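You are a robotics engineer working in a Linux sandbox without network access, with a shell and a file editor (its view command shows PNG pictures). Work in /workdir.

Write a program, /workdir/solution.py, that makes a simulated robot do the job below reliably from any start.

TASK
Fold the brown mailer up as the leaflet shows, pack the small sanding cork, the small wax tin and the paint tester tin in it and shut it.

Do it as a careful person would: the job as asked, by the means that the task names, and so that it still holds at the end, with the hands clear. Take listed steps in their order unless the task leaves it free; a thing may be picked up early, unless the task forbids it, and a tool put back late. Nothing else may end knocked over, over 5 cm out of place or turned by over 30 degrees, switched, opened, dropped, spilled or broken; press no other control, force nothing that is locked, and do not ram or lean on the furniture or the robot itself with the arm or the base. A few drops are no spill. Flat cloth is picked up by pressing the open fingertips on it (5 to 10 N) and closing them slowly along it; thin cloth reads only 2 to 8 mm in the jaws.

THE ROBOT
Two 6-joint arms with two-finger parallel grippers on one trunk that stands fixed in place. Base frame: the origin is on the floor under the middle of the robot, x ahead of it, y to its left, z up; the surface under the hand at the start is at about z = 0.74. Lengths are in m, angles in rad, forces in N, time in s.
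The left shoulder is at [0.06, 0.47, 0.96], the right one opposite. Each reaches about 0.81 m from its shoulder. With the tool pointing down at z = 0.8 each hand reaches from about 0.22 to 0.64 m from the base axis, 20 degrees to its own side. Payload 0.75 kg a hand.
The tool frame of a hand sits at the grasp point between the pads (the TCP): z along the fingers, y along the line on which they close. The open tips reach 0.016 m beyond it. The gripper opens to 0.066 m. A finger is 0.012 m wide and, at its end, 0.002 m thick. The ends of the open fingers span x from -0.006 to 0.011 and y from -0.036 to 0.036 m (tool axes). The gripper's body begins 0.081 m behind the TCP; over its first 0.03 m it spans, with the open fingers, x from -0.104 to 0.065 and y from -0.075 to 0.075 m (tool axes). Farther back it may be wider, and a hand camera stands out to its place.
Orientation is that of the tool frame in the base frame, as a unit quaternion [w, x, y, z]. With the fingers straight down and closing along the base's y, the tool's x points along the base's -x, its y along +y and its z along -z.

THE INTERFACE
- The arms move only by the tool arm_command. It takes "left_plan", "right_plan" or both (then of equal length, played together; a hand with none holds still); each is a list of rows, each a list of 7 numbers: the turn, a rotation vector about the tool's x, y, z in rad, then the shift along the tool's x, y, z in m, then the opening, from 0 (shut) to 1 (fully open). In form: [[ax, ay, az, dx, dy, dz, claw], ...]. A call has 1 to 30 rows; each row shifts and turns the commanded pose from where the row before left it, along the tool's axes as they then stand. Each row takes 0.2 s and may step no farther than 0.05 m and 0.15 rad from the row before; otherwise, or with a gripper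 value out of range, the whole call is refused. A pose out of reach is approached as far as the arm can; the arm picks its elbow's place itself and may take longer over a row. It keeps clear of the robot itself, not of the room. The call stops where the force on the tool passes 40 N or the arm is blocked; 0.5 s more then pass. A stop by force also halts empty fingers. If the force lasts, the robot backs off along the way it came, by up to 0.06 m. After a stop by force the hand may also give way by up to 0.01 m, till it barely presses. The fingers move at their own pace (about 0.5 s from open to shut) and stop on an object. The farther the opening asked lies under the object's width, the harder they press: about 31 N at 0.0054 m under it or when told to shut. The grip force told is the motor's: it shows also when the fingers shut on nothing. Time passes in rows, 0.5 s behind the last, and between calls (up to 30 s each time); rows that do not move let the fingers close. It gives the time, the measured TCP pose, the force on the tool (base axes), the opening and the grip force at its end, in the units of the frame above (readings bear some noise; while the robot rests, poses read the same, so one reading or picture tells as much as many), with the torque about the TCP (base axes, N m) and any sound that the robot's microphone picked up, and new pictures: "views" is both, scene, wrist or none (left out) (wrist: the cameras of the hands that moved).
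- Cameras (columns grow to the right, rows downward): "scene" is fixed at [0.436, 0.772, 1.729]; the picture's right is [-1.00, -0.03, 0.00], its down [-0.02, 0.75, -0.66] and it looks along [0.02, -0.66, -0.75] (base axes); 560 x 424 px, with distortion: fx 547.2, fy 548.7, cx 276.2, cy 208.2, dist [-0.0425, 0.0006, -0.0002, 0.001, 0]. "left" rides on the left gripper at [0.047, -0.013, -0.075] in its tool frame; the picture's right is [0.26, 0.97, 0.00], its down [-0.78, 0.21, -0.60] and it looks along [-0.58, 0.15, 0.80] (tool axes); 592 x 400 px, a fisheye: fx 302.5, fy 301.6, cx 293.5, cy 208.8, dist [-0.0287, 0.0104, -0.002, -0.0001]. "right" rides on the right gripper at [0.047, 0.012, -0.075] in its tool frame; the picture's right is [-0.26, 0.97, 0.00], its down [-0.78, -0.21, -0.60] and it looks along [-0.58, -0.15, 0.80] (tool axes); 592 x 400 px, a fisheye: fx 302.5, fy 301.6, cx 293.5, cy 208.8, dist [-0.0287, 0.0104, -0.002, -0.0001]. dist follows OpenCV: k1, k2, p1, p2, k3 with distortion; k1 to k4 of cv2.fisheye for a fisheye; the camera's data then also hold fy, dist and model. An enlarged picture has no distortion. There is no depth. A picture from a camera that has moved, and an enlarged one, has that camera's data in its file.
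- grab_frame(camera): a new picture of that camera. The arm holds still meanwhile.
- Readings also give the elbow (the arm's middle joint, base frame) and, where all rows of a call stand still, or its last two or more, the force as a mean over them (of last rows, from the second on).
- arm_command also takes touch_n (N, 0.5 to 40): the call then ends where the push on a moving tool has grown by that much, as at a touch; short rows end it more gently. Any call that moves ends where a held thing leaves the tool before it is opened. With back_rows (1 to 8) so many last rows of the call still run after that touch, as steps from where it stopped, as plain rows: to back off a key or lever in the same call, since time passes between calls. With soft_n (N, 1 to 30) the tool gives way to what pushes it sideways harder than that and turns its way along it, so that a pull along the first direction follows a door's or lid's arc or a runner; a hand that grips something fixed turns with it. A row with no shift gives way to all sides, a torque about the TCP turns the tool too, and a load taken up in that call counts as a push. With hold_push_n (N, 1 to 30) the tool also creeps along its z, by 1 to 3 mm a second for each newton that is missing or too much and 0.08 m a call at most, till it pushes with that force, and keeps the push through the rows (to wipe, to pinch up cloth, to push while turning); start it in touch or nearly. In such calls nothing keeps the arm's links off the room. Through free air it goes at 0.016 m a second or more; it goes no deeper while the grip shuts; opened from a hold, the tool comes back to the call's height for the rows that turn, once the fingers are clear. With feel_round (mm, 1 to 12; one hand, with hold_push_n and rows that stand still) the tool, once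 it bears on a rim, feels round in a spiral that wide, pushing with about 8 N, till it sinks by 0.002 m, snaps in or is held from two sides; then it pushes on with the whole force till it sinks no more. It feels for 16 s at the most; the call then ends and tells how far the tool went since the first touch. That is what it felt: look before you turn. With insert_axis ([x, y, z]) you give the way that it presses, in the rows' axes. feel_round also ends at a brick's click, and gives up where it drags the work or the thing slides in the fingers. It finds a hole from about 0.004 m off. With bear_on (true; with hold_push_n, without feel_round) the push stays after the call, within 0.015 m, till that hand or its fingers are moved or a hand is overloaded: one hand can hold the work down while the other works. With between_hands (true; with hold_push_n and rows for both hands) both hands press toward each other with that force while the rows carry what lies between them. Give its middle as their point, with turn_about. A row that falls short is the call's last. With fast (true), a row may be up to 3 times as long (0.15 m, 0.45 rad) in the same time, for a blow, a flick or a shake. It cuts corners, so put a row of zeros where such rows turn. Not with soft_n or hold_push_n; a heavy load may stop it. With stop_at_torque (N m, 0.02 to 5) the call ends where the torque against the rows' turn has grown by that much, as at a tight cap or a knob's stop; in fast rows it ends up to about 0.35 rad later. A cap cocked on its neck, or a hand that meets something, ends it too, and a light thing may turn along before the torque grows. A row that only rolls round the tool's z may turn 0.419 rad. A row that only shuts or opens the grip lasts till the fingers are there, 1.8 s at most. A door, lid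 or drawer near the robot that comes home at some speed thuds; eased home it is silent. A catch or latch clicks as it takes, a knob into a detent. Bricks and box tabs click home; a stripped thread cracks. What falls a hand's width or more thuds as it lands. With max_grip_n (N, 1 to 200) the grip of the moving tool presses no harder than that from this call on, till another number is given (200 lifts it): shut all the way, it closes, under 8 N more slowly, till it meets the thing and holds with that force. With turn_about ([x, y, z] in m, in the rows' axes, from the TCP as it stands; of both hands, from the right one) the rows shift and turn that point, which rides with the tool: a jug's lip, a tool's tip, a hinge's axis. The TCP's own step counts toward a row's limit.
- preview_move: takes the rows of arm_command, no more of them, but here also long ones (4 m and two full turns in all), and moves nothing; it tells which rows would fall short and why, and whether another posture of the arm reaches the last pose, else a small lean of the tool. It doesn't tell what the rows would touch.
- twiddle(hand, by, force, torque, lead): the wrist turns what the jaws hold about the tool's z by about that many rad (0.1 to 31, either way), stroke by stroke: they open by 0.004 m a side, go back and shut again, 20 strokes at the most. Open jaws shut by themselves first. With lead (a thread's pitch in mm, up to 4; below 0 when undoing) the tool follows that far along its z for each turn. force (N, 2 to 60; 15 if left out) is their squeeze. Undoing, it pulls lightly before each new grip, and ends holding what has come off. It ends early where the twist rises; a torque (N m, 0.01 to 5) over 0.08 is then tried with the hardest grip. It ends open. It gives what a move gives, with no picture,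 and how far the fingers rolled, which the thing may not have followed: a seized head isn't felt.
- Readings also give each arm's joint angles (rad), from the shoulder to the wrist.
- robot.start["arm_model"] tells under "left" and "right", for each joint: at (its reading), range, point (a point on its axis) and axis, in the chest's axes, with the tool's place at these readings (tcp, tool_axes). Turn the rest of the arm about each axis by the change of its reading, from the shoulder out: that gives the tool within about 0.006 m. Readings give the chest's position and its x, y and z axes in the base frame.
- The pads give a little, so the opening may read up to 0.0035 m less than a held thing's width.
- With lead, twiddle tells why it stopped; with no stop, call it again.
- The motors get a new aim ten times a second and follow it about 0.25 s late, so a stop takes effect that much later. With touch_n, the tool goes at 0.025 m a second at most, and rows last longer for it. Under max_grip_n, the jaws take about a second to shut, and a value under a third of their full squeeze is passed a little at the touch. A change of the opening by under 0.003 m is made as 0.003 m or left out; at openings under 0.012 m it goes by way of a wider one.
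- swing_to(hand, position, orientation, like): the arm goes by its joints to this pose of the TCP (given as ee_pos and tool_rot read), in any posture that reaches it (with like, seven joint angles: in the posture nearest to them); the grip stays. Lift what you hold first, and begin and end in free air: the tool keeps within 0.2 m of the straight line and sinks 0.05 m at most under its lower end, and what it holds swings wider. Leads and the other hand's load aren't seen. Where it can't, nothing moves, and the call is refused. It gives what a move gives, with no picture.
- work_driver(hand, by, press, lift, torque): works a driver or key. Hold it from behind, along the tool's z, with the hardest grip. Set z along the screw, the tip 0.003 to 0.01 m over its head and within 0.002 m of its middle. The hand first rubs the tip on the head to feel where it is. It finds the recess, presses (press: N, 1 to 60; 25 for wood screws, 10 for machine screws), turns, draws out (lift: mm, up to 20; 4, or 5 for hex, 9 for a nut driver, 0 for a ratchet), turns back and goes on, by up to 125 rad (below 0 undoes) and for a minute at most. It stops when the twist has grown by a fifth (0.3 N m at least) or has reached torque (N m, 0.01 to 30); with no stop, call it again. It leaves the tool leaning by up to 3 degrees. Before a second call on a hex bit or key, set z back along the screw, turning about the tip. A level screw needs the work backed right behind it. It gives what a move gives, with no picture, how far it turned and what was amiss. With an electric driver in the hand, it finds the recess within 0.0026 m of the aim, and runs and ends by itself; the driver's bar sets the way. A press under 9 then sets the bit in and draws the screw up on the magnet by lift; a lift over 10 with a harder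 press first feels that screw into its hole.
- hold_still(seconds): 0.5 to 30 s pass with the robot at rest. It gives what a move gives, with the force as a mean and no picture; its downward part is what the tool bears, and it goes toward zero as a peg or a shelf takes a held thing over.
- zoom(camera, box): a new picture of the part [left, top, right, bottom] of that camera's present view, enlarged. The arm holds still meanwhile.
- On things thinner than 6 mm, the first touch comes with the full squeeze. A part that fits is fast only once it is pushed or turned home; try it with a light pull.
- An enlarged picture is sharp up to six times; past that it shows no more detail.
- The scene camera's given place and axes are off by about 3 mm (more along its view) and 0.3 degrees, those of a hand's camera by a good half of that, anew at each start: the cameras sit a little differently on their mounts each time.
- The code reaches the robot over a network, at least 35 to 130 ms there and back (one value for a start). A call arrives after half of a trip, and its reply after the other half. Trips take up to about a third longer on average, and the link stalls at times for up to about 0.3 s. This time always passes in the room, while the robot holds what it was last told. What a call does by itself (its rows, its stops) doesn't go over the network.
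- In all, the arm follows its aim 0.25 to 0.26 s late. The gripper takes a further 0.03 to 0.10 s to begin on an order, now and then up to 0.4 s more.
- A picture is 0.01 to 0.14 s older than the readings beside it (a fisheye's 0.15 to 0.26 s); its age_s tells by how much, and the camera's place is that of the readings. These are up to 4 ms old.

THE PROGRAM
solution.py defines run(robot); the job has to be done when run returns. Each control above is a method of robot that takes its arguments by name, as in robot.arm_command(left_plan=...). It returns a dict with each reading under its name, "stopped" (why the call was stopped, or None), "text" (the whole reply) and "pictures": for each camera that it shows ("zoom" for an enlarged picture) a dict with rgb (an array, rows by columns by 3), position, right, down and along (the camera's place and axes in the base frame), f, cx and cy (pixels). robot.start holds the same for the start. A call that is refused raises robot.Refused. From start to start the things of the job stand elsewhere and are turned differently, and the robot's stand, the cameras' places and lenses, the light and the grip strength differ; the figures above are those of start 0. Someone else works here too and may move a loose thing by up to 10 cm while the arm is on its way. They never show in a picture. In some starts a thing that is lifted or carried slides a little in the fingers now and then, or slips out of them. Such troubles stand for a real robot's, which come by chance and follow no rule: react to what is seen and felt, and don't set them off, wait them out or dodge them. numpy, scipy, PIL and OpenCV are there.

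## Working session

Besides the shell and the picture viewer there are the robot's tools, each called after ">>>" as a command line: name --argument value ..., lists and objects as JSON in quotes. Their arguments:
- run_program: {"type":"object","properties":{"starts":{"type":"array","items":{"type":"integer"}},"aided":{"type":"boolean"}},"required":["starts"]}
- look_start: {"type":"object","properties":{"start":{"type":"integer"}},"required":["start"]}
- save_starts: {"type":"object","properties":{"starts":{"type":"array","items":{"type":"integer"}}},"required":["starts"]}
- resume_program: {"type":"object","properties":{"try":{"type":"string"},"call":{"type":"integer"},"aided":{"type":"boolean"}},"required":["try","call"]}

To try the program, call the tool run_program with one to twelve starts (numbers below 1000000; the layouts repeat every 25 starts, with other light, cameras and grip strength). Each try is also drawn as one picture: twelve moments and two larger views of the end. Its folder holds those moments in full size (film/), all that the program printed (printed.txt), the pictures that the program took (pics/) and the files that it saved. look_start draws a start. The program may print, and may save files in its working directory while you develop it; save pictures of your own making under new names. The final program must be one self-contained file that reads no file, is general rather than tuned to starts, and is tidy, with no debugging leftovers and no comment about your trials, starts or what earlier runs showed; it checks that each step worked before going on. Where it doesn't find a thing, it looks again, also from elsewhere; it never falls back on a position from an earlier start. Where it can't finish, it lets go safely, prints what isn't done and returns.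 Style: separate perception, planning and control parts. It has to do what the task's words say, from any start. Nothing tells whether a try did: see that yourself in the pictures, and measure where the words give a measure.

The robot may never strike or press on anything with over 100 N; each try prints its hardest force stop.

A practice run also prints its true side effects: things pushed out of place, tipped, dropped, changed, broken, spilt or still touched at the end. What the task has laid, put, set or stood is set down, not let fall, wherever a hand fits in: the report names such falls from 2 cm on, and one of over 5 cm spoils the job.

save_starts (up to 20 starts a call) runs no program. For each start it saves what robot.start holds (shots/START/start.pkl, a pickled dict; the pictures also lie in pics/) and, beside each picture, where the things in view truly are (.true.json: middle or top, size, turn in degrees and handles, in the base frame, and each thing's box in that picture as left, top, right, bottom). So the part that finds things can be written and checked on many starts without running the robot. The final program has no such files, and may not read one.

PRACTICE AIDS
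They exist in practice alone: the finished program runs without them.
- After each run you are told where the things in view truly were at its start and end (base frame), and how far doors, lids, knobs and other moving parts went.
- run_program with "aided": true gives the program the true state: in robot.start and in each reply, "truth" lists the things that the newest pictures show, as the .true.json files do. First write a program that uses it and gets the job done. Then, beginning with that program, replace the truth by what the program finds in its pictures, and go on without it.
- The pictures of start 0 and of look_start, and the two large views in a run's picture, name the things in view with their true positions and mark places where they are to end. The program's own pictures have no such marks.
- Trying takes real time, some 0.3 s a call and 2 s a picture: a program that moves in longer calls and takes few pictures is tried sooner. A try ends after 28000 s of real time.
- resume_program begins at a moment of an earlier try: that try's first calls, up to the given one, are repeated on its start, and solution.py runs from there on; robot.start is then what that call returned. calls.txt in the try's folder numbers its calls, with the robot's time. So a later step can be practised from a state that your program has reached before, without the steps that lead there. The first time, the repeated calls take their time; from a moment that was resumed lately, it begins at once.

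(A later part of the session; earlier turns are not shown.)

```bash
cd /workdir && cat src/d_room.py src/e_control.py
```

```text
# ---- finding a way through free air


def _hand_shape():
    """Spheres (x, y, z, radius) that cover the hand, and for each the jaw that it rides on."""
    finger = [(3, 1.5, 13, 4.5), (2, 3.5, 4, 7), (1, 7, -8, 10), (-1, 11, -22, 14),
              (-9, 14, -40, 13), (9, 14, -40, 13), (-14, 16, -62, 15), (14, 16, -62, 15)]
    spheres = [(x, jaw * y, z, r, jaw) for jaw in (1, -1) for x, y, z, r in finger]
    spheres += [(0, y, -88, 22, 0) for y in range(-60, 61, 24)] + [(0, 0, z, 36, 0) for z in (-120, -155, -195)]
    spheres += [(52, y, -81, 17, 0) for y in (-12, 12)] + [(-90, 0, -118, 35, 0), (-45, 0, -112, 18, 0)]
    return np.array(spheres, float)


HAND_SPHERES = _hand_shape()
FOREARM_SPHERES = np.array([60.0, 120.0, 180.0, 240.0])
ARM_RADII = np.r_[HAND_SPHERES[:, 3], np.full(len(FOREARM_SPHERES), 40.0)]


def hand_spheres(step):
    return apply(step.pose, HAND_SPHERES[:, :3] + np.outer(HAND_SPHERES[:, 4], step.opening / 2 * EY))


def arm_spheres(linkage, q, opening):
    axes, points, T = _links(linkage.side, q + linkage.offsets)
    return apply(linkage.base, np.vstack([hand_spheres(Step(T, opening)), points[3] - np.outer(FOREARM_SPHERES, axes[3])]))


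def hand_gap(step, blocks):
    centres = hand_spheres(step)
    beyond = [np.maximum(np.abs(apply(inverse(frame), centres)) - half, 0) for frame, half in blocks]
    return min(((np.linalg.norm(b, axis=1) - HAND_SPHERES[:, 3]).min() for b in beyond), default=np.inf)


def block(frame, low, high):
    """An obstacle: the pose of its middle and its half sizes."""
    low, high = np.array(low, float), np.array(high, float)
    return frame @ pose(p=(low + high) / 2), (high - low) / 2


def mailer_blocks(mailer):
    return [block(mailer.frame @ mailer.placement(name), [*panel.polygon.min(0), 0], [*panel.polygon.max(0), CARD])
            for name, panel in PANELS.items()]


TABLE = block(np.eye(4), (-500, -1500, 0), (1500, 1500, TABLE_Z))
STAND = block(np.eye(4), (-200, -700, 770), (195, 700, 848))  # the robot's own
BACK_OF_TABLE = block(np.eye(4), (660, -1500, 0), (1500, 1500, TABLE_Z + 300))
FIXED_BLOCKS = [TABLE, STAND, BACK_OF_TABLE]


class Room:
    """What one arm has to keep clear of."""

    def __init__(self, linkage, opening, blocks, other_arm):
        self.linkage, self.opening, self.other_arm = linkage, opening, other_arm
        self.into = np.array([inverse(frame) for frame, _ in FIXED_BLOCKS + blocks])
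        self.half = np.array([half for _, half in FIXED_BLOCKS + blocks])

    def gaps(self, way):
        centres = np.array([arm_spheres(self.linkage, q, self.opening) for q in way])
        local = (centres.reshape(-1, 3) @ self.into[:, :3, :3].reshape(-1, 3).T).reshape(*centres.shape[:2], -1, 3)
        beyond = np.maximum(np.abs(local + self.into[:, :3, 3]) - self.half, 0)
        to_blocks = np.sqrt((beyond**2).sum(3).min(2))
        to_arm = (cdist(centres.reshape(-1, 3), self.other_arm) - ARM_RADII).min(1).reshape(to_blocks.shape)
        return (np.minimum(to_blocks, to_arm) - ARM_RADII).min(1)

    def way(self, start, goal, wanted=20.0):
        """Joint angles, row by row, from `start` to `goal`: a short way that keeps its distance."""
        end_gaps = self.gaps([start, goal])

        def judge(vias):
            way = joint_rows([start, *vias, goal])
            rows = np.arange(len(way))
            due = np.minimum(wanted, np.minimum(end_gaps[0] + 3 * rows, end_gaps[1] + 3 * rows[::-1]))
            gaps = self.gaps(way)
            lack = np.maximum(due - gaps, 0)
            return len(way) + (lack**2).sum() / 10, lack.max(), gaps.min(), vias

        best = judge([])
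        rng = np.random.default_rng(0)
        for attempt in range(400):
            if best[1] < 4 and (attempt == 0 or attempt > 80):
                break
            if attempt % 2 and len(best[3]):
                vias = best[3] + rng.normal(0, 0.06, (2, 6))
            else:
                vias = np.linspace(start, goal, 6)[[1, 4]] + rng.normal(0, 0.2, (2, 6)) - [0, 0.15, 0, 0, 0, 0]
            best = min(best, judge(np.clip(vias, TRAVEL_LOW, TRAVEL_HIGH)), key=lambda verdict: verdict[0])
        if best[2] < min(0.0, end_gaps.min() - 3):
            raise Trouble(f"there is no free way for the {NAME[self.side]} hand")
        return joint_rows([start, *best[3], goal])


TRAVEL_LOW, TRAVEL_HIGH = JOINT_LOW + [0.1, 0.1, 0.4, 0.1, 0.3, 0.1], JOINT_HIGH - 0.1


def joint_rows(corners):
    rows = [corners[0]]
    for a, b in zip(corners, corners[1:]):
        rows += list(np.linspace(a, b, 2 + int((np.abs(b - a) * [18, 18, 14, 8, 9, 7]).max()))[1:])
    return np.array(rows)


# ======================================================================================
# Control
# ======================================================================================


class Servo:
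    """How far a command must lead the soft, sticky joints. A Kalman filter refines it in free air.

    The state: the error of the reckoned command pose, then for each joint a factor on its friction,
    a factor on its sag, and a drifting remainder.
    """

    FRICTION = np.array([2.0, 1.3, 3.0, 2.0, 4.0, 2.0]) / 1000
    FRICTION_PER_LEVER = np.array([0.0, 2.75, 1.3, 3.0, 3.0, 0.0]) / 1e5
    SAG_PER_LEVER = np.array([0.0, 4.35, 2.4, 8.0, 8.0, 0.0]) / 1e5
    STIFFNESS = np.array([70.0, 300.0, 250.0, 20.0, 100.0, 10.0]) * 1000  # N mm per rad
    NOISE = np.repeat([0.7, 0.004], 3)
    DRIFT = np.repeat([0.0, 0.0, 0.0, 0.0004], 6)

    def __init__(self, side, q):
        self.side = side
        self.factors = np.repeat([1.0, 1.0, 0.0], 6)
        self.covariance = np.diag(np.repeat([0.0, 0.2, 0.2, 0.001], 6) ** 2)
        self.restart(q)

    def restart(self, q):
        """Takes the pose at `q` as a rough guess of the robot's present command."""
        self.aim, self.sense, self.strain = q, np.zeros(6), np.zeros(6)
        self.command = forward(self.side, q)
        self.anchor = self.command[:3, 3]
        self.covariance[:6], self.covariance[:, :6] = 0.0, 0.0
        self.covariance[:6, :6] = np.diag(np.repeat([6.0, 0.025], 3) ** 2)

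    def _lead_terms(self):
        lever = jacobian(self.side, self.aim, [0, 0, -130])[2]
        friction = self.sense * (self.FRICTION + self.FRICTION_PER_LEVER * np.abs(lever))
        return np.hstack([np.diag(friction), np.diag(self.SAG_PER_LEVER * lever), np.eye(6)])

    def command_for(self, aim, push):
        strain = jacobian(self.side, aim)[:3].T @ push / self.STIFFNESS
        self.sense = np.clip(self.sense + (aim - self.aim + 0.15 * (strain - self.strain)) / 0.0006, -1, 1)
        self.aim, self.strain = aim, strain
        return forward(self.side, aim + self._lead_terms() @ self.factors + strain)

    def learn(self, q):
        """Takes in where the joints came to rest after a move through free air."""
        J = jacobian(self.side, q)
        spread = np.eye(6)
        spread[:3, 3:] = np.cross(np.eye(3), apply(self.command, TIP) - self.anchor).T
        H = np.hstack([spread, -J @ self._lead_terms()])
        P = self.covariance + np.diag(self.DRIFT**2)
        S = H @ P @ H.T + np.diag(self.NOISE**2)
        surprise = J @ (q - self.aim)
        if surprise @ np.linalg.solve(S, surprise) > 60:
            self.covariance = P + np.diag((3 * self.DRIFT) ** 2)
            return
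        gain = np.linalg.solve(S, H @ P).T
        change = gain @ surprise
        self.covariance = P - gain @ S @ gain.T
        self.factors += change[6:]
        self.command = shifted(nudge(change) @ shifted(self.command, -self.anchor), self.anchor)


class Arm:
    """One arm: its readings, its calibration and the step that it was last sent to."""

    def __init__(self, side, reply):
        self.side = side
        self.read(reply)
        self.linkage = Linkage(side, inverse(forward(side, self.q)) @ View.reported_frame(reply["pictures"][NAME[side]]))
        self.servo = Servo(side, self.q)
        self.opening, self.push = self.width, np.zeros(3)

    def read(self, reply):
        name, s = NAME[self.side], -self.side
        q = np.array(reply[name + "_joint angles"])[[0, 1, 3, 4, 5, 6]] * [s, 1, 1, s, 1, s]
        missing = 1000 * np.array(reply[name + "_ee_pos"]) - forward(self.side, q)[:3, 3]
        self.q = q + np.linalg.pinv(jacobian(self.side, q, np.zeros(3))[:3]) @ missing
        self.width = 1000 * reply[name + "_width"]
        self.force = np.array(reply[name + "_ft_force"])

    @property
    def pose(self):
        return self.linkage.tool(self.q)

    @property
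    def goal(self):
        return Step(self.linkage.tool(self.servo.aim), self.opening, self.push)

    @property
    def spheres(self):
        return arm_spheres(self.linkage, self.q, self.width)

    @property
    def miss(self):
        """From where the fingertips were sent to where they are."""
        return apply(self.pose, TIP) - apply(self.goal.pose, TIP)

    def command_for(self, step):
        self.opening, self.push = step.opening, step.push
        return self.servo.command_for(self.linkage.joints(step.pose), step.push)

    def row_to(self, command):
        change = inverse(self.servo.command) @ command
        self.servo.command = command
        claw = np.clip(self.opening / FULL_OPENING, 0, 1)
        return [float(x) for x in (*rotvec(change[:3, :3]), *change[:3, 3] / 1000, claw)]

    def stopped(self):
        """A stop leaves the arm at rest where it is, under a command that has to be guessed anew."""
        self.servo.restart(self.q)
        self.servo.command = self.servo.command_for(self.q, np.zeros(3))
        self.push = np.zeros(3)


def rows_between(A, B, speed, turn_speed=0.13):
    way = np.linalg.norm(apply(B, TIP) - apply(A, TIP))
    angle = np.linalg.norm(rotvec(A[:3, :3].T @ B[:3, :3]))
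    return max(1, int(np.ceil(max(way / speed, angle / turn_speed))))


class Rig:
    """Moves the hands along true poses, given in the base frame."""

    def __init__(self, robot):
        self.robot = robot
        self.arms = {side: Arm(side, robot.start) for side in SIDES}
        self.clicks = 0
        self.scene = View(robot.start["pictures"]["scene"])
        self.whites = {}
        self.calibration = Calibration({side: arm.linkage for side, arm in self.arms.items()}, self.scene.frame)

    def calibrate(self, calibration):
        self.calibration, self.scene.frame = calibration, calibration.scene
        for side, arm in self.arms.items():
            arm.linkage = calibration.arms[side]

    def move(self, side, steps, speed=12.0, free=False, carrying=False):
        self.follow({side: steps}, speed, free, carrying)

    def follow(self, paths, speed=12.0, free=False, carrying=False):
        """Takes each hand in `paths` straight from step to step, all in time; `speed` is in mm a row.

        `free` says that the hands touch nothing at the end.
        """
        dense = {side: [self.arms[side].goal] for side in paths}
        for steps in zip(*paths.values()):
            legs = [(dense[side][-1], step) for side, step in zip(paths, steps)]
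            rows = max(rows_between(a.pose, b.pose, speed) for a, b in legs)
            for side, (a, b) in zip(paths, legs):
                dense[side] += [a.toward(b, (i + 1) / rows) for i in range(rows)]
        self._play({side: steps[1:] for side, steps in dense.items()}, free, carrying)

    def travel(self, side, step, blocks, carrying=False):
        """Takes a hand through free air to its step, round the `blocks` and the other arm."""
        arm, other = self.arms[side], self.arms[-side]
        if np.allclose(step.pose, arm.goal.pose, atol=1e-3) and step.opening == arm.opening:
            return
        room = Room(arm.linkage, max(step.opening, arm.width), blocks, other.spheres)
        way = room.way(arm.servo.aim, arm.linkage.joints(step.pose))
        self._play({side: [Step(arm.linkage.tool(q), step.opening) for q in way[1:]]}, True, carrying)

    def wait(self, seconds):
        self._read(self.robot.hold_still(seconds=seconds))

    def hand_view(self, side):
        return self._view(self.robot.grab_frame(camera=NAME[side])["pictures"][NAME[side]], side, self.arms[side].q)

    def scene_view(self, point, radius):
        """The scene camera's view, enlarged to show what lies within `radius` of a point."""
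        scene = self.scene
        half = radius * scene.focal / np.linalg.norm(point - scene.frame[:3, 3]) * [1, 0.75]
        corners = np.clip(scene.project(point) + [-half, half], 0, scene.rgb.shape[1::-1])
        reply = self.robot.zoom(camera="scene", box=[int(c) for c in corners.ravel()])
        return self._view(reply["pictures"]["zoom"], None, None)

    def _view(self, picture, side, q):
        spheres = {arm.side: arm.spheres for arm in self.arms.values()}
        view = View(picture, self.calibration.camera(side, q), self.whites.get(side), spheres, side, q)
        self.whites[side] = view.white
        return view

    def _play(self, paths, free, carrying):
        arms = [self.arms[side] for side in paths]
        for arm in arms:
            for step in paths[arm.side]:
                arm.linkage.joints(step.pose)
        plans, step_of_row = {arm.side: [] for arm in arms}, []
        for number, steps in enumerate(zip(*paths.values())):
            aims = [arm.servo.aim for arm in arms]
            legs = [(arm.servo.command, arm.command_for(step)) for arm, step in zip(arms, steps)]
            swing = np.abs(np.subtract(aims, [arm.servo.aim for arm in arms])).max()
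            rows = max(1 + int(swing / 0.25), *(rows_between(A, B, 45.0, 0.148) for A, B in legs))
            step_of_row += [number] * rows
            for arm, (A, B) in zip(arms, legs):
                plans[arm.side] += [arm.row_to(blend(A, B, (i + 1) / rows)) for i in range(rows)]
        for first in range(0, len(step_of_row), 30):
            reply = self.robot.arm_command(**{NAME[side] + "_plan": plan[first:first + 30] for side, plan in plans.items()})
            self._read(reply)
            why = reply["stopped"] or (re.search("from this posture|out of reach", reply["text"]) and "the arm could not follow")
            if why:
                rest = {side: [arm.goal] * (step_of_row[-1] + 1) for side, arm in self.arms.items()} | paths
                for arm in self.arms.values():
                    arm.stopped()
                # Card that slides through loose jaws is reported as a lost load, too.
                if "left the tool" not in why or carrying:
                    raise Trouble(why)
                reached = step_of_row[first + int(re.search(r"row (\d+)", why)[1]) - 1]
                return self._play({side: steps[reached:] for side, steps in rest.items()}, False, carrying)
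        if free:
            for arm in arms:
                arm.servo.learn(arm.q)

    def _read(self, reply):
        self.clicks += str(reply.get("heard")).count("click")
        for arm in self.arms.values():
            arm.read(reply)
```

```bash
cd /workdir && cat src/f_job.py
```

```text
# ======================================================================================
# The job
# ======================================================================================


class Unfinished(Exception):
    """The job has to be given up."""


class Hands:
    """The hands at the table: how they move about the work, hold it, look at it and carry things."""

    def __init__(self, robot):
        self.rig = Rig(robot)
        self.calibrator = Calibrator(self.rig.calibration)
        self.mailer = None
        self.places = {}
        self.holds = {}  # for a hand that holds the mailer, the name of its hold

    def achieve(self, what, done, act, tries=4):
        """Repeats an action until its aim is seen to be reached."""
        for _ in range(tries):
            if done():
                return
            try:
                act()
            except Trouble as trouble:
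                print(f"While trying to {what}: {trouble}.")
                self.let_go()
                self.look(self.mailer.folds)
        if not done():
            raise Unfinished(what)

    # ---- moving; steps are given for the left hand in the mailer's frame

    def in_base(self, side, step):
        return step.mirrored(side).placed(self.mailer.frame)

    def now(self, side):
        arm = self.rig.arms[side]
        return Step(inverse(self.mailer.frame) @ arm.pose, arm.opening).mirrored(side)

    def thing_blocks(self, but=None):
        return [thing_block(thing, place) for thing, place in self.places.items() if thing != but]

    def blocks(self):
        return (mailer_blocks(self.mailer) if self.mailer else []) + self.thing_blocks()

    def do(self, side, steps, speed=12.0, free=False):
        self.rig.move(side, [self.in_base(side, step) for step in steps], speed, free)

    def travel(self, side, step):
        self.release(side)
        self.rig.travel(side, self.in_base(side, step), self.blocks())

    def approach(self, side, step, distance=70.0):
        self.travel(side, backed_off(step, distance).moved(distance / 3 * EZ))
        self.do(side, [backed_off(step, distance / 2), step], 25, free=True)

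    def withdraw(self, side, distance=70.0, opening=None):
        step = self.now(side)
        if opening is not None:
            step = step.opened(opening)
            self.do(side, [step])
        self.do(side, [backed_off(step, distance / 2), backed_off(step, distance).moved(distance / 3 * EZ)], 25, free=True)

    def press(self, side, step):
        """Sets the fingertips down and leaves them pushing. Returns how much higher than planned they rest."""
        self.approach(side, step.moved(10 * EZ))
        self.do(side, [step.moved(EZ), step.pushing(6 * unit(step.push))], 5)
        higher = self.now(side).lowest[2] - step.lowest[2]
        self.do(side, [step.moved(higher * EZ).pushing(step.push)])
        return higher

    # ---- holding

    def hold_down(self, side, hold):
        if self.holds.get(side) != hold.__name__:
            self.release(*SIDES)
            self.press(side, hold())
            self.holds[side] = hold.__name__
            self.look()

    def hold_panel(self, side, name, grip, force, frame=None):
        """Grips a standing panel, takes the mailer to `frame` by it, and bears down on it."""
        if self.holds.get(side) != name:
            self.release(*SIDES)
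            first, last = grip(self.mailer.folds_from(side))
            self.approach(side, first.opened(26))
            self.do(side, [first])
            self.holds[side] = name
            if frame is not None:
                self.mailer = Mailer(frame, self.mailer.folds)
            self.do(side, [last, last.pushing(-force * EZ)], 15)

    def release(self, *sides):
        holding = [side for side in sides if self.holds.pop(side, None)]
        for side in holding:
            self.lift_off(side)
        if holding:
            self.look()

    def lift_off(self, side):
        self.do(side, [self.now(side)])
        step = self.now(side).opened(max(self.rig.arms[side].opening, 26))
        self.do(side, [step, step.moved(6 * EZ)], 6)
        self.withdraw(side)

    def let_go(self):
        """Opens both hands and draws them back from wherever they are."""
        self.holds = {}
        for side, arm in self.rig.arms.items():
            if self.mailer and self.now(side).lowest[2] < 190:
                try:
                    self.withdraw(side, 60, min(arm.width + 16, FULL_OPENING))
                except Trouble as trouble:
                    print(f"While letting go: {trouble}.")

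    # ---- looking

    def views_from(self, lookout):
        """What the scene camera shows, and the cameras of the free hands from a lookout."""
        free = [side for side in SIDES if side not in self.holds]
        for side in free:
            self.rig.travel(side, lookout.mirrored(side), self.blocks())
        self.rig.wait(0.5)
        region = (apply(self.mailer.frame, [20, 0, 50]), 270) if self.mailer else (BENCH[:3, 3], 1000)
        return [self.rig.hand_view(side) for side in free] + [self.rig.scene_view(*region)]

    def view_from(self, side, step):
        self.rig.travel(side, step, self.blocks())
        self.rig.wait(0.5)
        return self.rig.hand_view(side)

    def find_blank(self):
        for lookout in LOOKOUTS:
            frame = find_blank(self.views_from(lookout))
            if frame is not None:
                self.mailer = Mailer(frame)
                return
        raise Unfinished("find the mailer")

    def calibrate(self, extra_height):
        """Learns from views of the flat blank where the joints and the cameras truly are."""
        views = self.views_from(LOOKOUTS[0])
        for side in SIDES:
            self.rig.travel(-side, ASIDE.mirrored(-side), self.blocks())
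            views += [self.view_from(side, step) for step in calibration_views(side, self.mailer.frame, extra_height)]
        self.rig.calibrate(self.calibrator.refined(views, self.mailer.frame))
        self.look()

    def look(self, expected=None):
        """Measures the mailer anew; `expected` has the folds that have been worked on."""
        self.mailer = self.mailer.folded(expected or {})
        for lookout in LOOKOUTS:
            seen = fit_mailer(self.views_from(lookout), self.mailer, list(expected or {}))
            if seen is not None:
                self.mailer = seen
                return
        raise Unfinished("make out the mailer")

    def seek(self, things, side):
        """Finds things anew: first from where the hand on `side` stands, then from all over the table."""
        last = self.places.get(things[0], BENCH)[:3, 3]
        stations = [(side, self.rig.arms[side].goal)] + search_views(last)
        for side, step in stations:
            view = self.view_from(side, step)
            found = {thing: find_thing(thing, view) for thing in things}
            self.places |= {thing: place for thing, place in found.items() if place is not None}
            things = [thing for thing in things if found[thing] is None]
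            if not things:
                return
        raise Unfinished("find the " + " and the ".join(thing.name for thing in things))

    # ---- carrying

    def carry(self, thing, side, plan):
        """Takes a thing along the steps (base frame) that `plan` makes for its place. Returns the last, with the jaws eased."""
        rig, arm = self.rig, self.rig.arms[side]

        def hover():
            steps = plan(self.places[thing])
            if steps is None:
                raise Trouble(f"there is no way to carry the {thing.name} from where it lies")
            rig.travel(side, hovering(steps[0]), self.blocks())
            return steps

        for _ in range(3):
            aimed_at = self.places[thing]
            hover()
            self.seek([thing], side)
            if is_near(self.places[thing], aimed_at, 15, 360):
                break
        grip, *way, end = hover()
        rig.move(side, [grip.opened(FULL_OPENING)], 20, free=True)
        rig.move(side, [grip, grip])
        if abs(arm.width - thing.width) > 7:
            raise Trouble(f"the jaws missed the {thing.name}")
        try:
            rig.move(side, way + [end.moved(12 * EZ)], 22, carrying=True)
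        except Trouble:
            if arm.width > thing.width / 2:
                rig.move(side, [arm.goal.resting_at(way[-1].lowest[2]), grip.resting_at(way[-1].lowest[2]), grip], carrying=True)
            raise
        rig.move(side, [end], 6)
        rig.move(side, [end.opened(thing.width + 8)])
        return arm.goal


class Job(Hands):
    def run(self):
        for stage in (self.survey, self.make_room, self.fold_walls, self.fold_ears, self.fold_sides, self.pack_things, self.shut):
            stage()
        print("The mailer is folded, packed and shut.")

    def survey(self):
        self.find_blank()
        self.calibrate(50)
        self.seek(THINGS, LEFT)

    def make_room(self):
        for thing in sorted(THINGS, key=lambda thing: -self.places[thing][1, 3]):
            self.achieve(f"set the {thing.name} aside", lambda: not in_the_way(self.places[thing]), lambda: self.set_aside(thing), 6)
        self.bring_to(NEAR_BENCH)
        self.calibrate(0)

    def fold_walls(self):
        for end in (BACK, FRONT):
            self.fold(WALL_AT[end], 72, lambda: self.stand_wall_up(end))
            self.bring_to(BENCH)

    def fold_ears(self):
        for side in (RIGHT, LEFT):
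            self.bring_to(BENCH)
            self.fold_flaps(side, [(EAR_AT[end], side) for end in (BACK, FRONT)], flap_hold, 80)

    def fold_sides(self):
        for side in (LEFT, RIGHT):
            self.fold(("outer", side), 82, lambda: self.lock_side(side))

    def pack_things(self):
        for thing in THINGS:
            self.achieve(f"pack the {thing.name}", lambda: in_the_box(self.places[thing], self.mailer), lambda: self.pack(thing), 6)

    def shut(self):
        self.fold("lid", 84, self.shut_lid)

    def fold(self, name, least, act, tries=4):
        self.achieve(f"fold the {label(name)}", lambda: self.mailer.folds[name] >= least, act, tries)

    # ---- making room

    def set_aside(self, thing):
        """Parks a thing beside the work; one that lies too far off for that is first brought nearer."""
        blocks = self.thing_blocks(but=thing)
        for side, spots in ((LEFT, PARKING), (LEFT, HANDOVER), (RIGHT, HANDOVER)):
            spots = [spot for spot in spots if not any(is_near(spot, frame, 95, 360) for frame, _ in blocks)]
            if transfer(thing, self.places[thing], side, spots, blocks):
                self.rig.travel(-side, ASIDE.mirrored(-side), self.blocks())
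                spots = bare_spots(self.view_from(side, looking_down(side, np.mean(spots, axis=0)[:3, 3])), spots)
                if transfer(thing, self.places[thing], side, spots, blocks):
                    break
        end = self.carry(thing, side, lambda place: transfer(thing, place, side, spots, blocks))
        self.rig.move(side, [backed_off(end, 30), hovering(end)], 20, free=True)
        self.places[thing] = on_table(*apply(end.pose, TIP)[:2], 0)
        self.seek([thing], side)

    def bring_to(self, target):
        move = self.drag if self.mailer.folds["front"] < 45 else self.shift
        self.achieve("bring the mailer into place", lambda: is_near(self.mailer.frame, target), lambda: move(target), 8)

    def drag(self, target):
        self.release(*SIDES)
        paths, frame = drag(self.mailer, target)
        for side, path in paths.items():
            higher = self.press(side, path[0].placed(inverse(self.mailer.frame)).mirrored(side))
            path[:] = [step.moved(higher * EZ).pushing(step.push) for step in path]
        self.rig.follow(paths, 10)
        self.mailer = Mailer(frame, self.mailer.folds)
        self.holds = dict.fromkeys(paths, "drag")
        self.release(*SIDES)

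    def shift(self, target):
        self.release(*SIDES)
        self.hold_panel(LEFT if self.mailer.frame[1, 3] > -30 else RIGHT, "front wall", front_hold, 0, target)
        self.release(*SIDES)

    # ---- folding

    def nip(self, side, u, edge_v, radius, top):
        """Lifts a flap off the table by its cut edge, far enough for the crease to keep some of it."""
        level = self.press(side, at_edge(np.array([u, edge_v + 5, 0])).pushing(-EZ))
        start = np.array([u, edge_v + 1, level])
        butting = at_edge(start)
        self.do(side, [butting.pushing(push) for push in ([0, -2.5, -1], [0, -3, -8], [0, -NIP_FORCE, -6])], 1.5)
        start += (self.now(side).pose - butting.pose)[:3, 3] * [0, 1, 1]
        self.do(side, nip_arc(start, radius, top), 14)
        self.do(side, [self.now(side).moved([0, 15, 10])])
        self.withdraw(side)

    def nip_ear(self, end):
        self.hold_down(LEFT, floor_hold)
        self.nip(RIGHT, end * 78, EAR_END_V, 49, 36)
        self.look({(EAR_AT[end], RIGHT): 11})

    def raise_wall(self, end):
        ear, top = (EAR_AT[end], RIGHT), 80 if end == BACK else 58
        self.fold(ear, 6, lambda: self.nip_ear(end), 6)
        self.hold_down(LEFT, floor_hold)
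        start, *wedge = under_ear(end)
        self.approach(RIGHT, start)
        self.do(RIGHT, wedge, 8)
        self.do(RIGHT, wall_raised(end, np.linspace(0, top, 5)))
        self.do(RIGHT, wall_raised(end, [0.7 * top, kept(top)]))
        self.withdraw(RIGHT, opening=32)
        self.look({WALL_AT[end]: kept(top), ear: 24})

    def stand_wall_up(self, end):
        """Bends a wall far over by one of its ears, so that it springs back to about upright."""
        wall, ear = WALL_AT[end], (EAR_AT[end], RIGHT)
        self.fold(wall, 17, lambda: self.raise_wall(end))
        self.release(*SIDES)
        grip = wall_led(end, self.mailer.folds[wall], self.mailer.folds[ear])
        self.approach(RIGHT, grip.opened(36))
        self.do(RIGHT, [grip])
        over, back = wall_overbent(end, self.mailer)
        self.rig.move(RIGHT, over)
        self.rig.wait(10)
        self.rig.move(RIGHT, back)
        self.mailer = Mailer(BENCH, self.mailer.folds)
        self.withdraw(RIGHT, 80, 36)
        self.look({wall: 81, ear: 0})

    def turn_flap(self, side, name, hold, top, seconds):
        self.hold_down(-side, hold)
        folds, flap = self.mailer.folds_from(side), as_left(name, side)
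        self.approach(side, flap_held(folds, flap, folds[flap]).opened(24))
        self.do(side, [flap_held(folds, flap, folds[flap])])
        self.do(side, [flap_held(folds, flap, angle) for angle in np.linspace(folds[flap], top, 7)])
        self.rig.wait(seconds)
        rest = kept(top, seconds)
        self.do(side, [flap_held(folds, flap, angle) for angle in np.linspace(top, rest, 4)])
        self.withdraw(side, 60, 24)
        self.look({name: rest})

    def crimp_flap(self, side, name, hold):
        self.fold(name, 55, lambda: self.turn_flap(side, name, hold, 122, 6))
        self.hold_down(-side, hold)
        start, *sweep = crimp(self.mailer.folds_from(side), as_left(name, side))
        self.approach(side, start, 40)
        self.do(side, sweep[:5])
        self.do(side, sweep[5:])
        self.rig.wait(0.8)
        self.do(side, [step.pushing([0, 0, 0]) for step in sweep[-2::-1]] + [start])
        self.withdraw(side, 45)
        self.look({name: 90})

    def fold_flaps(self, side, names, hold, least):
        for name in names:
            self.fold(name, 55, lambda: self.turn_flap(side, name, hold, 122, 6))
        for name in names:
            self.fold(name, least, lambda: self.crimp_flap(side, name, hold))

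    def hold_for_side(self, side):
        if self.holds.get(-side) != "front wall":
            self.hold_panel(-side, "front wall", front_hold, 16, SIDE_BENCH[side])
            self.look({"front": 90})

    def nip_side(self, side):
        self.hold_for_side(side)
        self.nip(side, -10, INNER_END_V, 58, 46)
        self.look({("top", side): 6, ("inner", side): 6})

    def raise_side(self, side):
        self.achieve(f"lift the {NAME[side]} side", lambda: side_lift(self.mailer, side) > 6, lambda: self.nip_side(side), 6)
        self.hold_for_side(side)
        start, *steps = side_raised()
        self.approach(side, start)
        self.do(side, steps[:3], 8)
        self.do(side, steps[3:])
        self.rig.wait(4)
        self.do(side, steps[9:4:-1])
        self.withdraw(side)
        self.look({("outer", side): 46, ("top", side): 25, ("inner", side): 10})

    def lock_side(self, side):
        """Rolls a side over the ears and seats its tabs."""
        self.fold(("outer", side), 28, lambda: self.raise_side(side))
        if self.mailer.folds["outer", -side] > 80:
            self.hold_for_side(side)
        else:
            self.hold_panel(-side, "back ear", back_ear_hold, 8)
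            self.look({"back": 87})
        steps = side_rolled()
        self.travel(side, steps[0].moved([0, 35, 5]))
        clicks = self.rig.clicks
        self.do(side, steps[:9])
        self.do(side, steps[9:13])
        self.do(side, steps[13:])
        easing, rubbing = tabs_seated()
        for _ in range(7):
            self.do(side, easing)
            if self.rig.clicks >= clicks + 2:
                break
            self.do(side, rubbing, 2)
        self.do(side, side_released(), 15, free=True)
        self.withdraw(side)
        self.look({(name, side): angle for name, angle in (("outer", 90), ("top", 83), ("inner", 97))})

    # ---- packing and shutting

    def pack(self, thing):
        self.release(*SIDES)
        self.bring_to(PACKING_BENCH)
        self.rig.travel(RIGHT, ASIDE.mirrored(RIGHT), self.blocks())
        frame, blocks = self.mailer.frame, self.thing_blocks(but=thing) + mailer_blocks(self.mailer)
        if not grasps(thing, self.places[thing], LEFT, [(BERTHS[thing].tilt, 0)], blocks):
            self.set_aside(thing)
        end = self.carry(thing, LEFT, lambda place: stowing(thing, place, frame, blocks))
        step = pushed_out(end.placed(inverse(frame)), BERTHS[thing])
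        self.do(LEFT, [step], 4)
        self.do(LEFT, [backed_off(step, 40), backed_off(step, 85)], 15, free=True)
        self.places[thing] = shifted(frame, CARD * EZ)
        self.seek([thing], LEFT)
        self.look()

    def shut_lid(self):
        for side in (RIGHT, LEFT):
            self.fold_flaps(side, [("wing", side)], rim_hold, 86)
        self.fold("tuck", 42, lambda: self.turn_flap(LEFT, "tuck", rim_hold, 95, 10))
        self.hold_down(RIGHT, rim_hold)
        start, *steps = lid_tucked(self.mailer.folds["lid"], self.mailer.folds["tuck"])
        self.travel(LEFT, start.moved([40, 20, 30]))
        self.do(LEFT, [start.moved([10, 0, 8])], free=True)
        self.do(LEFT, [start] + steps, 6)
        self.do(LEFT, [lid_pressed(angle) for angle in (80, 85, 90)] + [lid_pressed(90).pushing(-8 * EZ)] * 2, 4)
        self.rig.wait(10)
        self.do(LEFT, [lid_pressed(angle) for angle in (85, 75, 60)], 5)
        self.withdraw(LEFT)
        self.mailer = self.mailer.folded({"lid": 90, "tuck": 90})
        self.lift_off(RIGHT)
        self.holds = {}
        self.rig.wait(5)
        self.look({"lid": 90, "tuck": 90})


def run(robot):
    job = Job(robot)
    try:
        job.run()
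    except (Unfinished, Trouble, robot.Refused) as reason:
        job.let_go()
        print(f"The job is not done: I could not {reason}." if isinstance(reason, Unfinished) else f"The job is not done: {reason}.")
```

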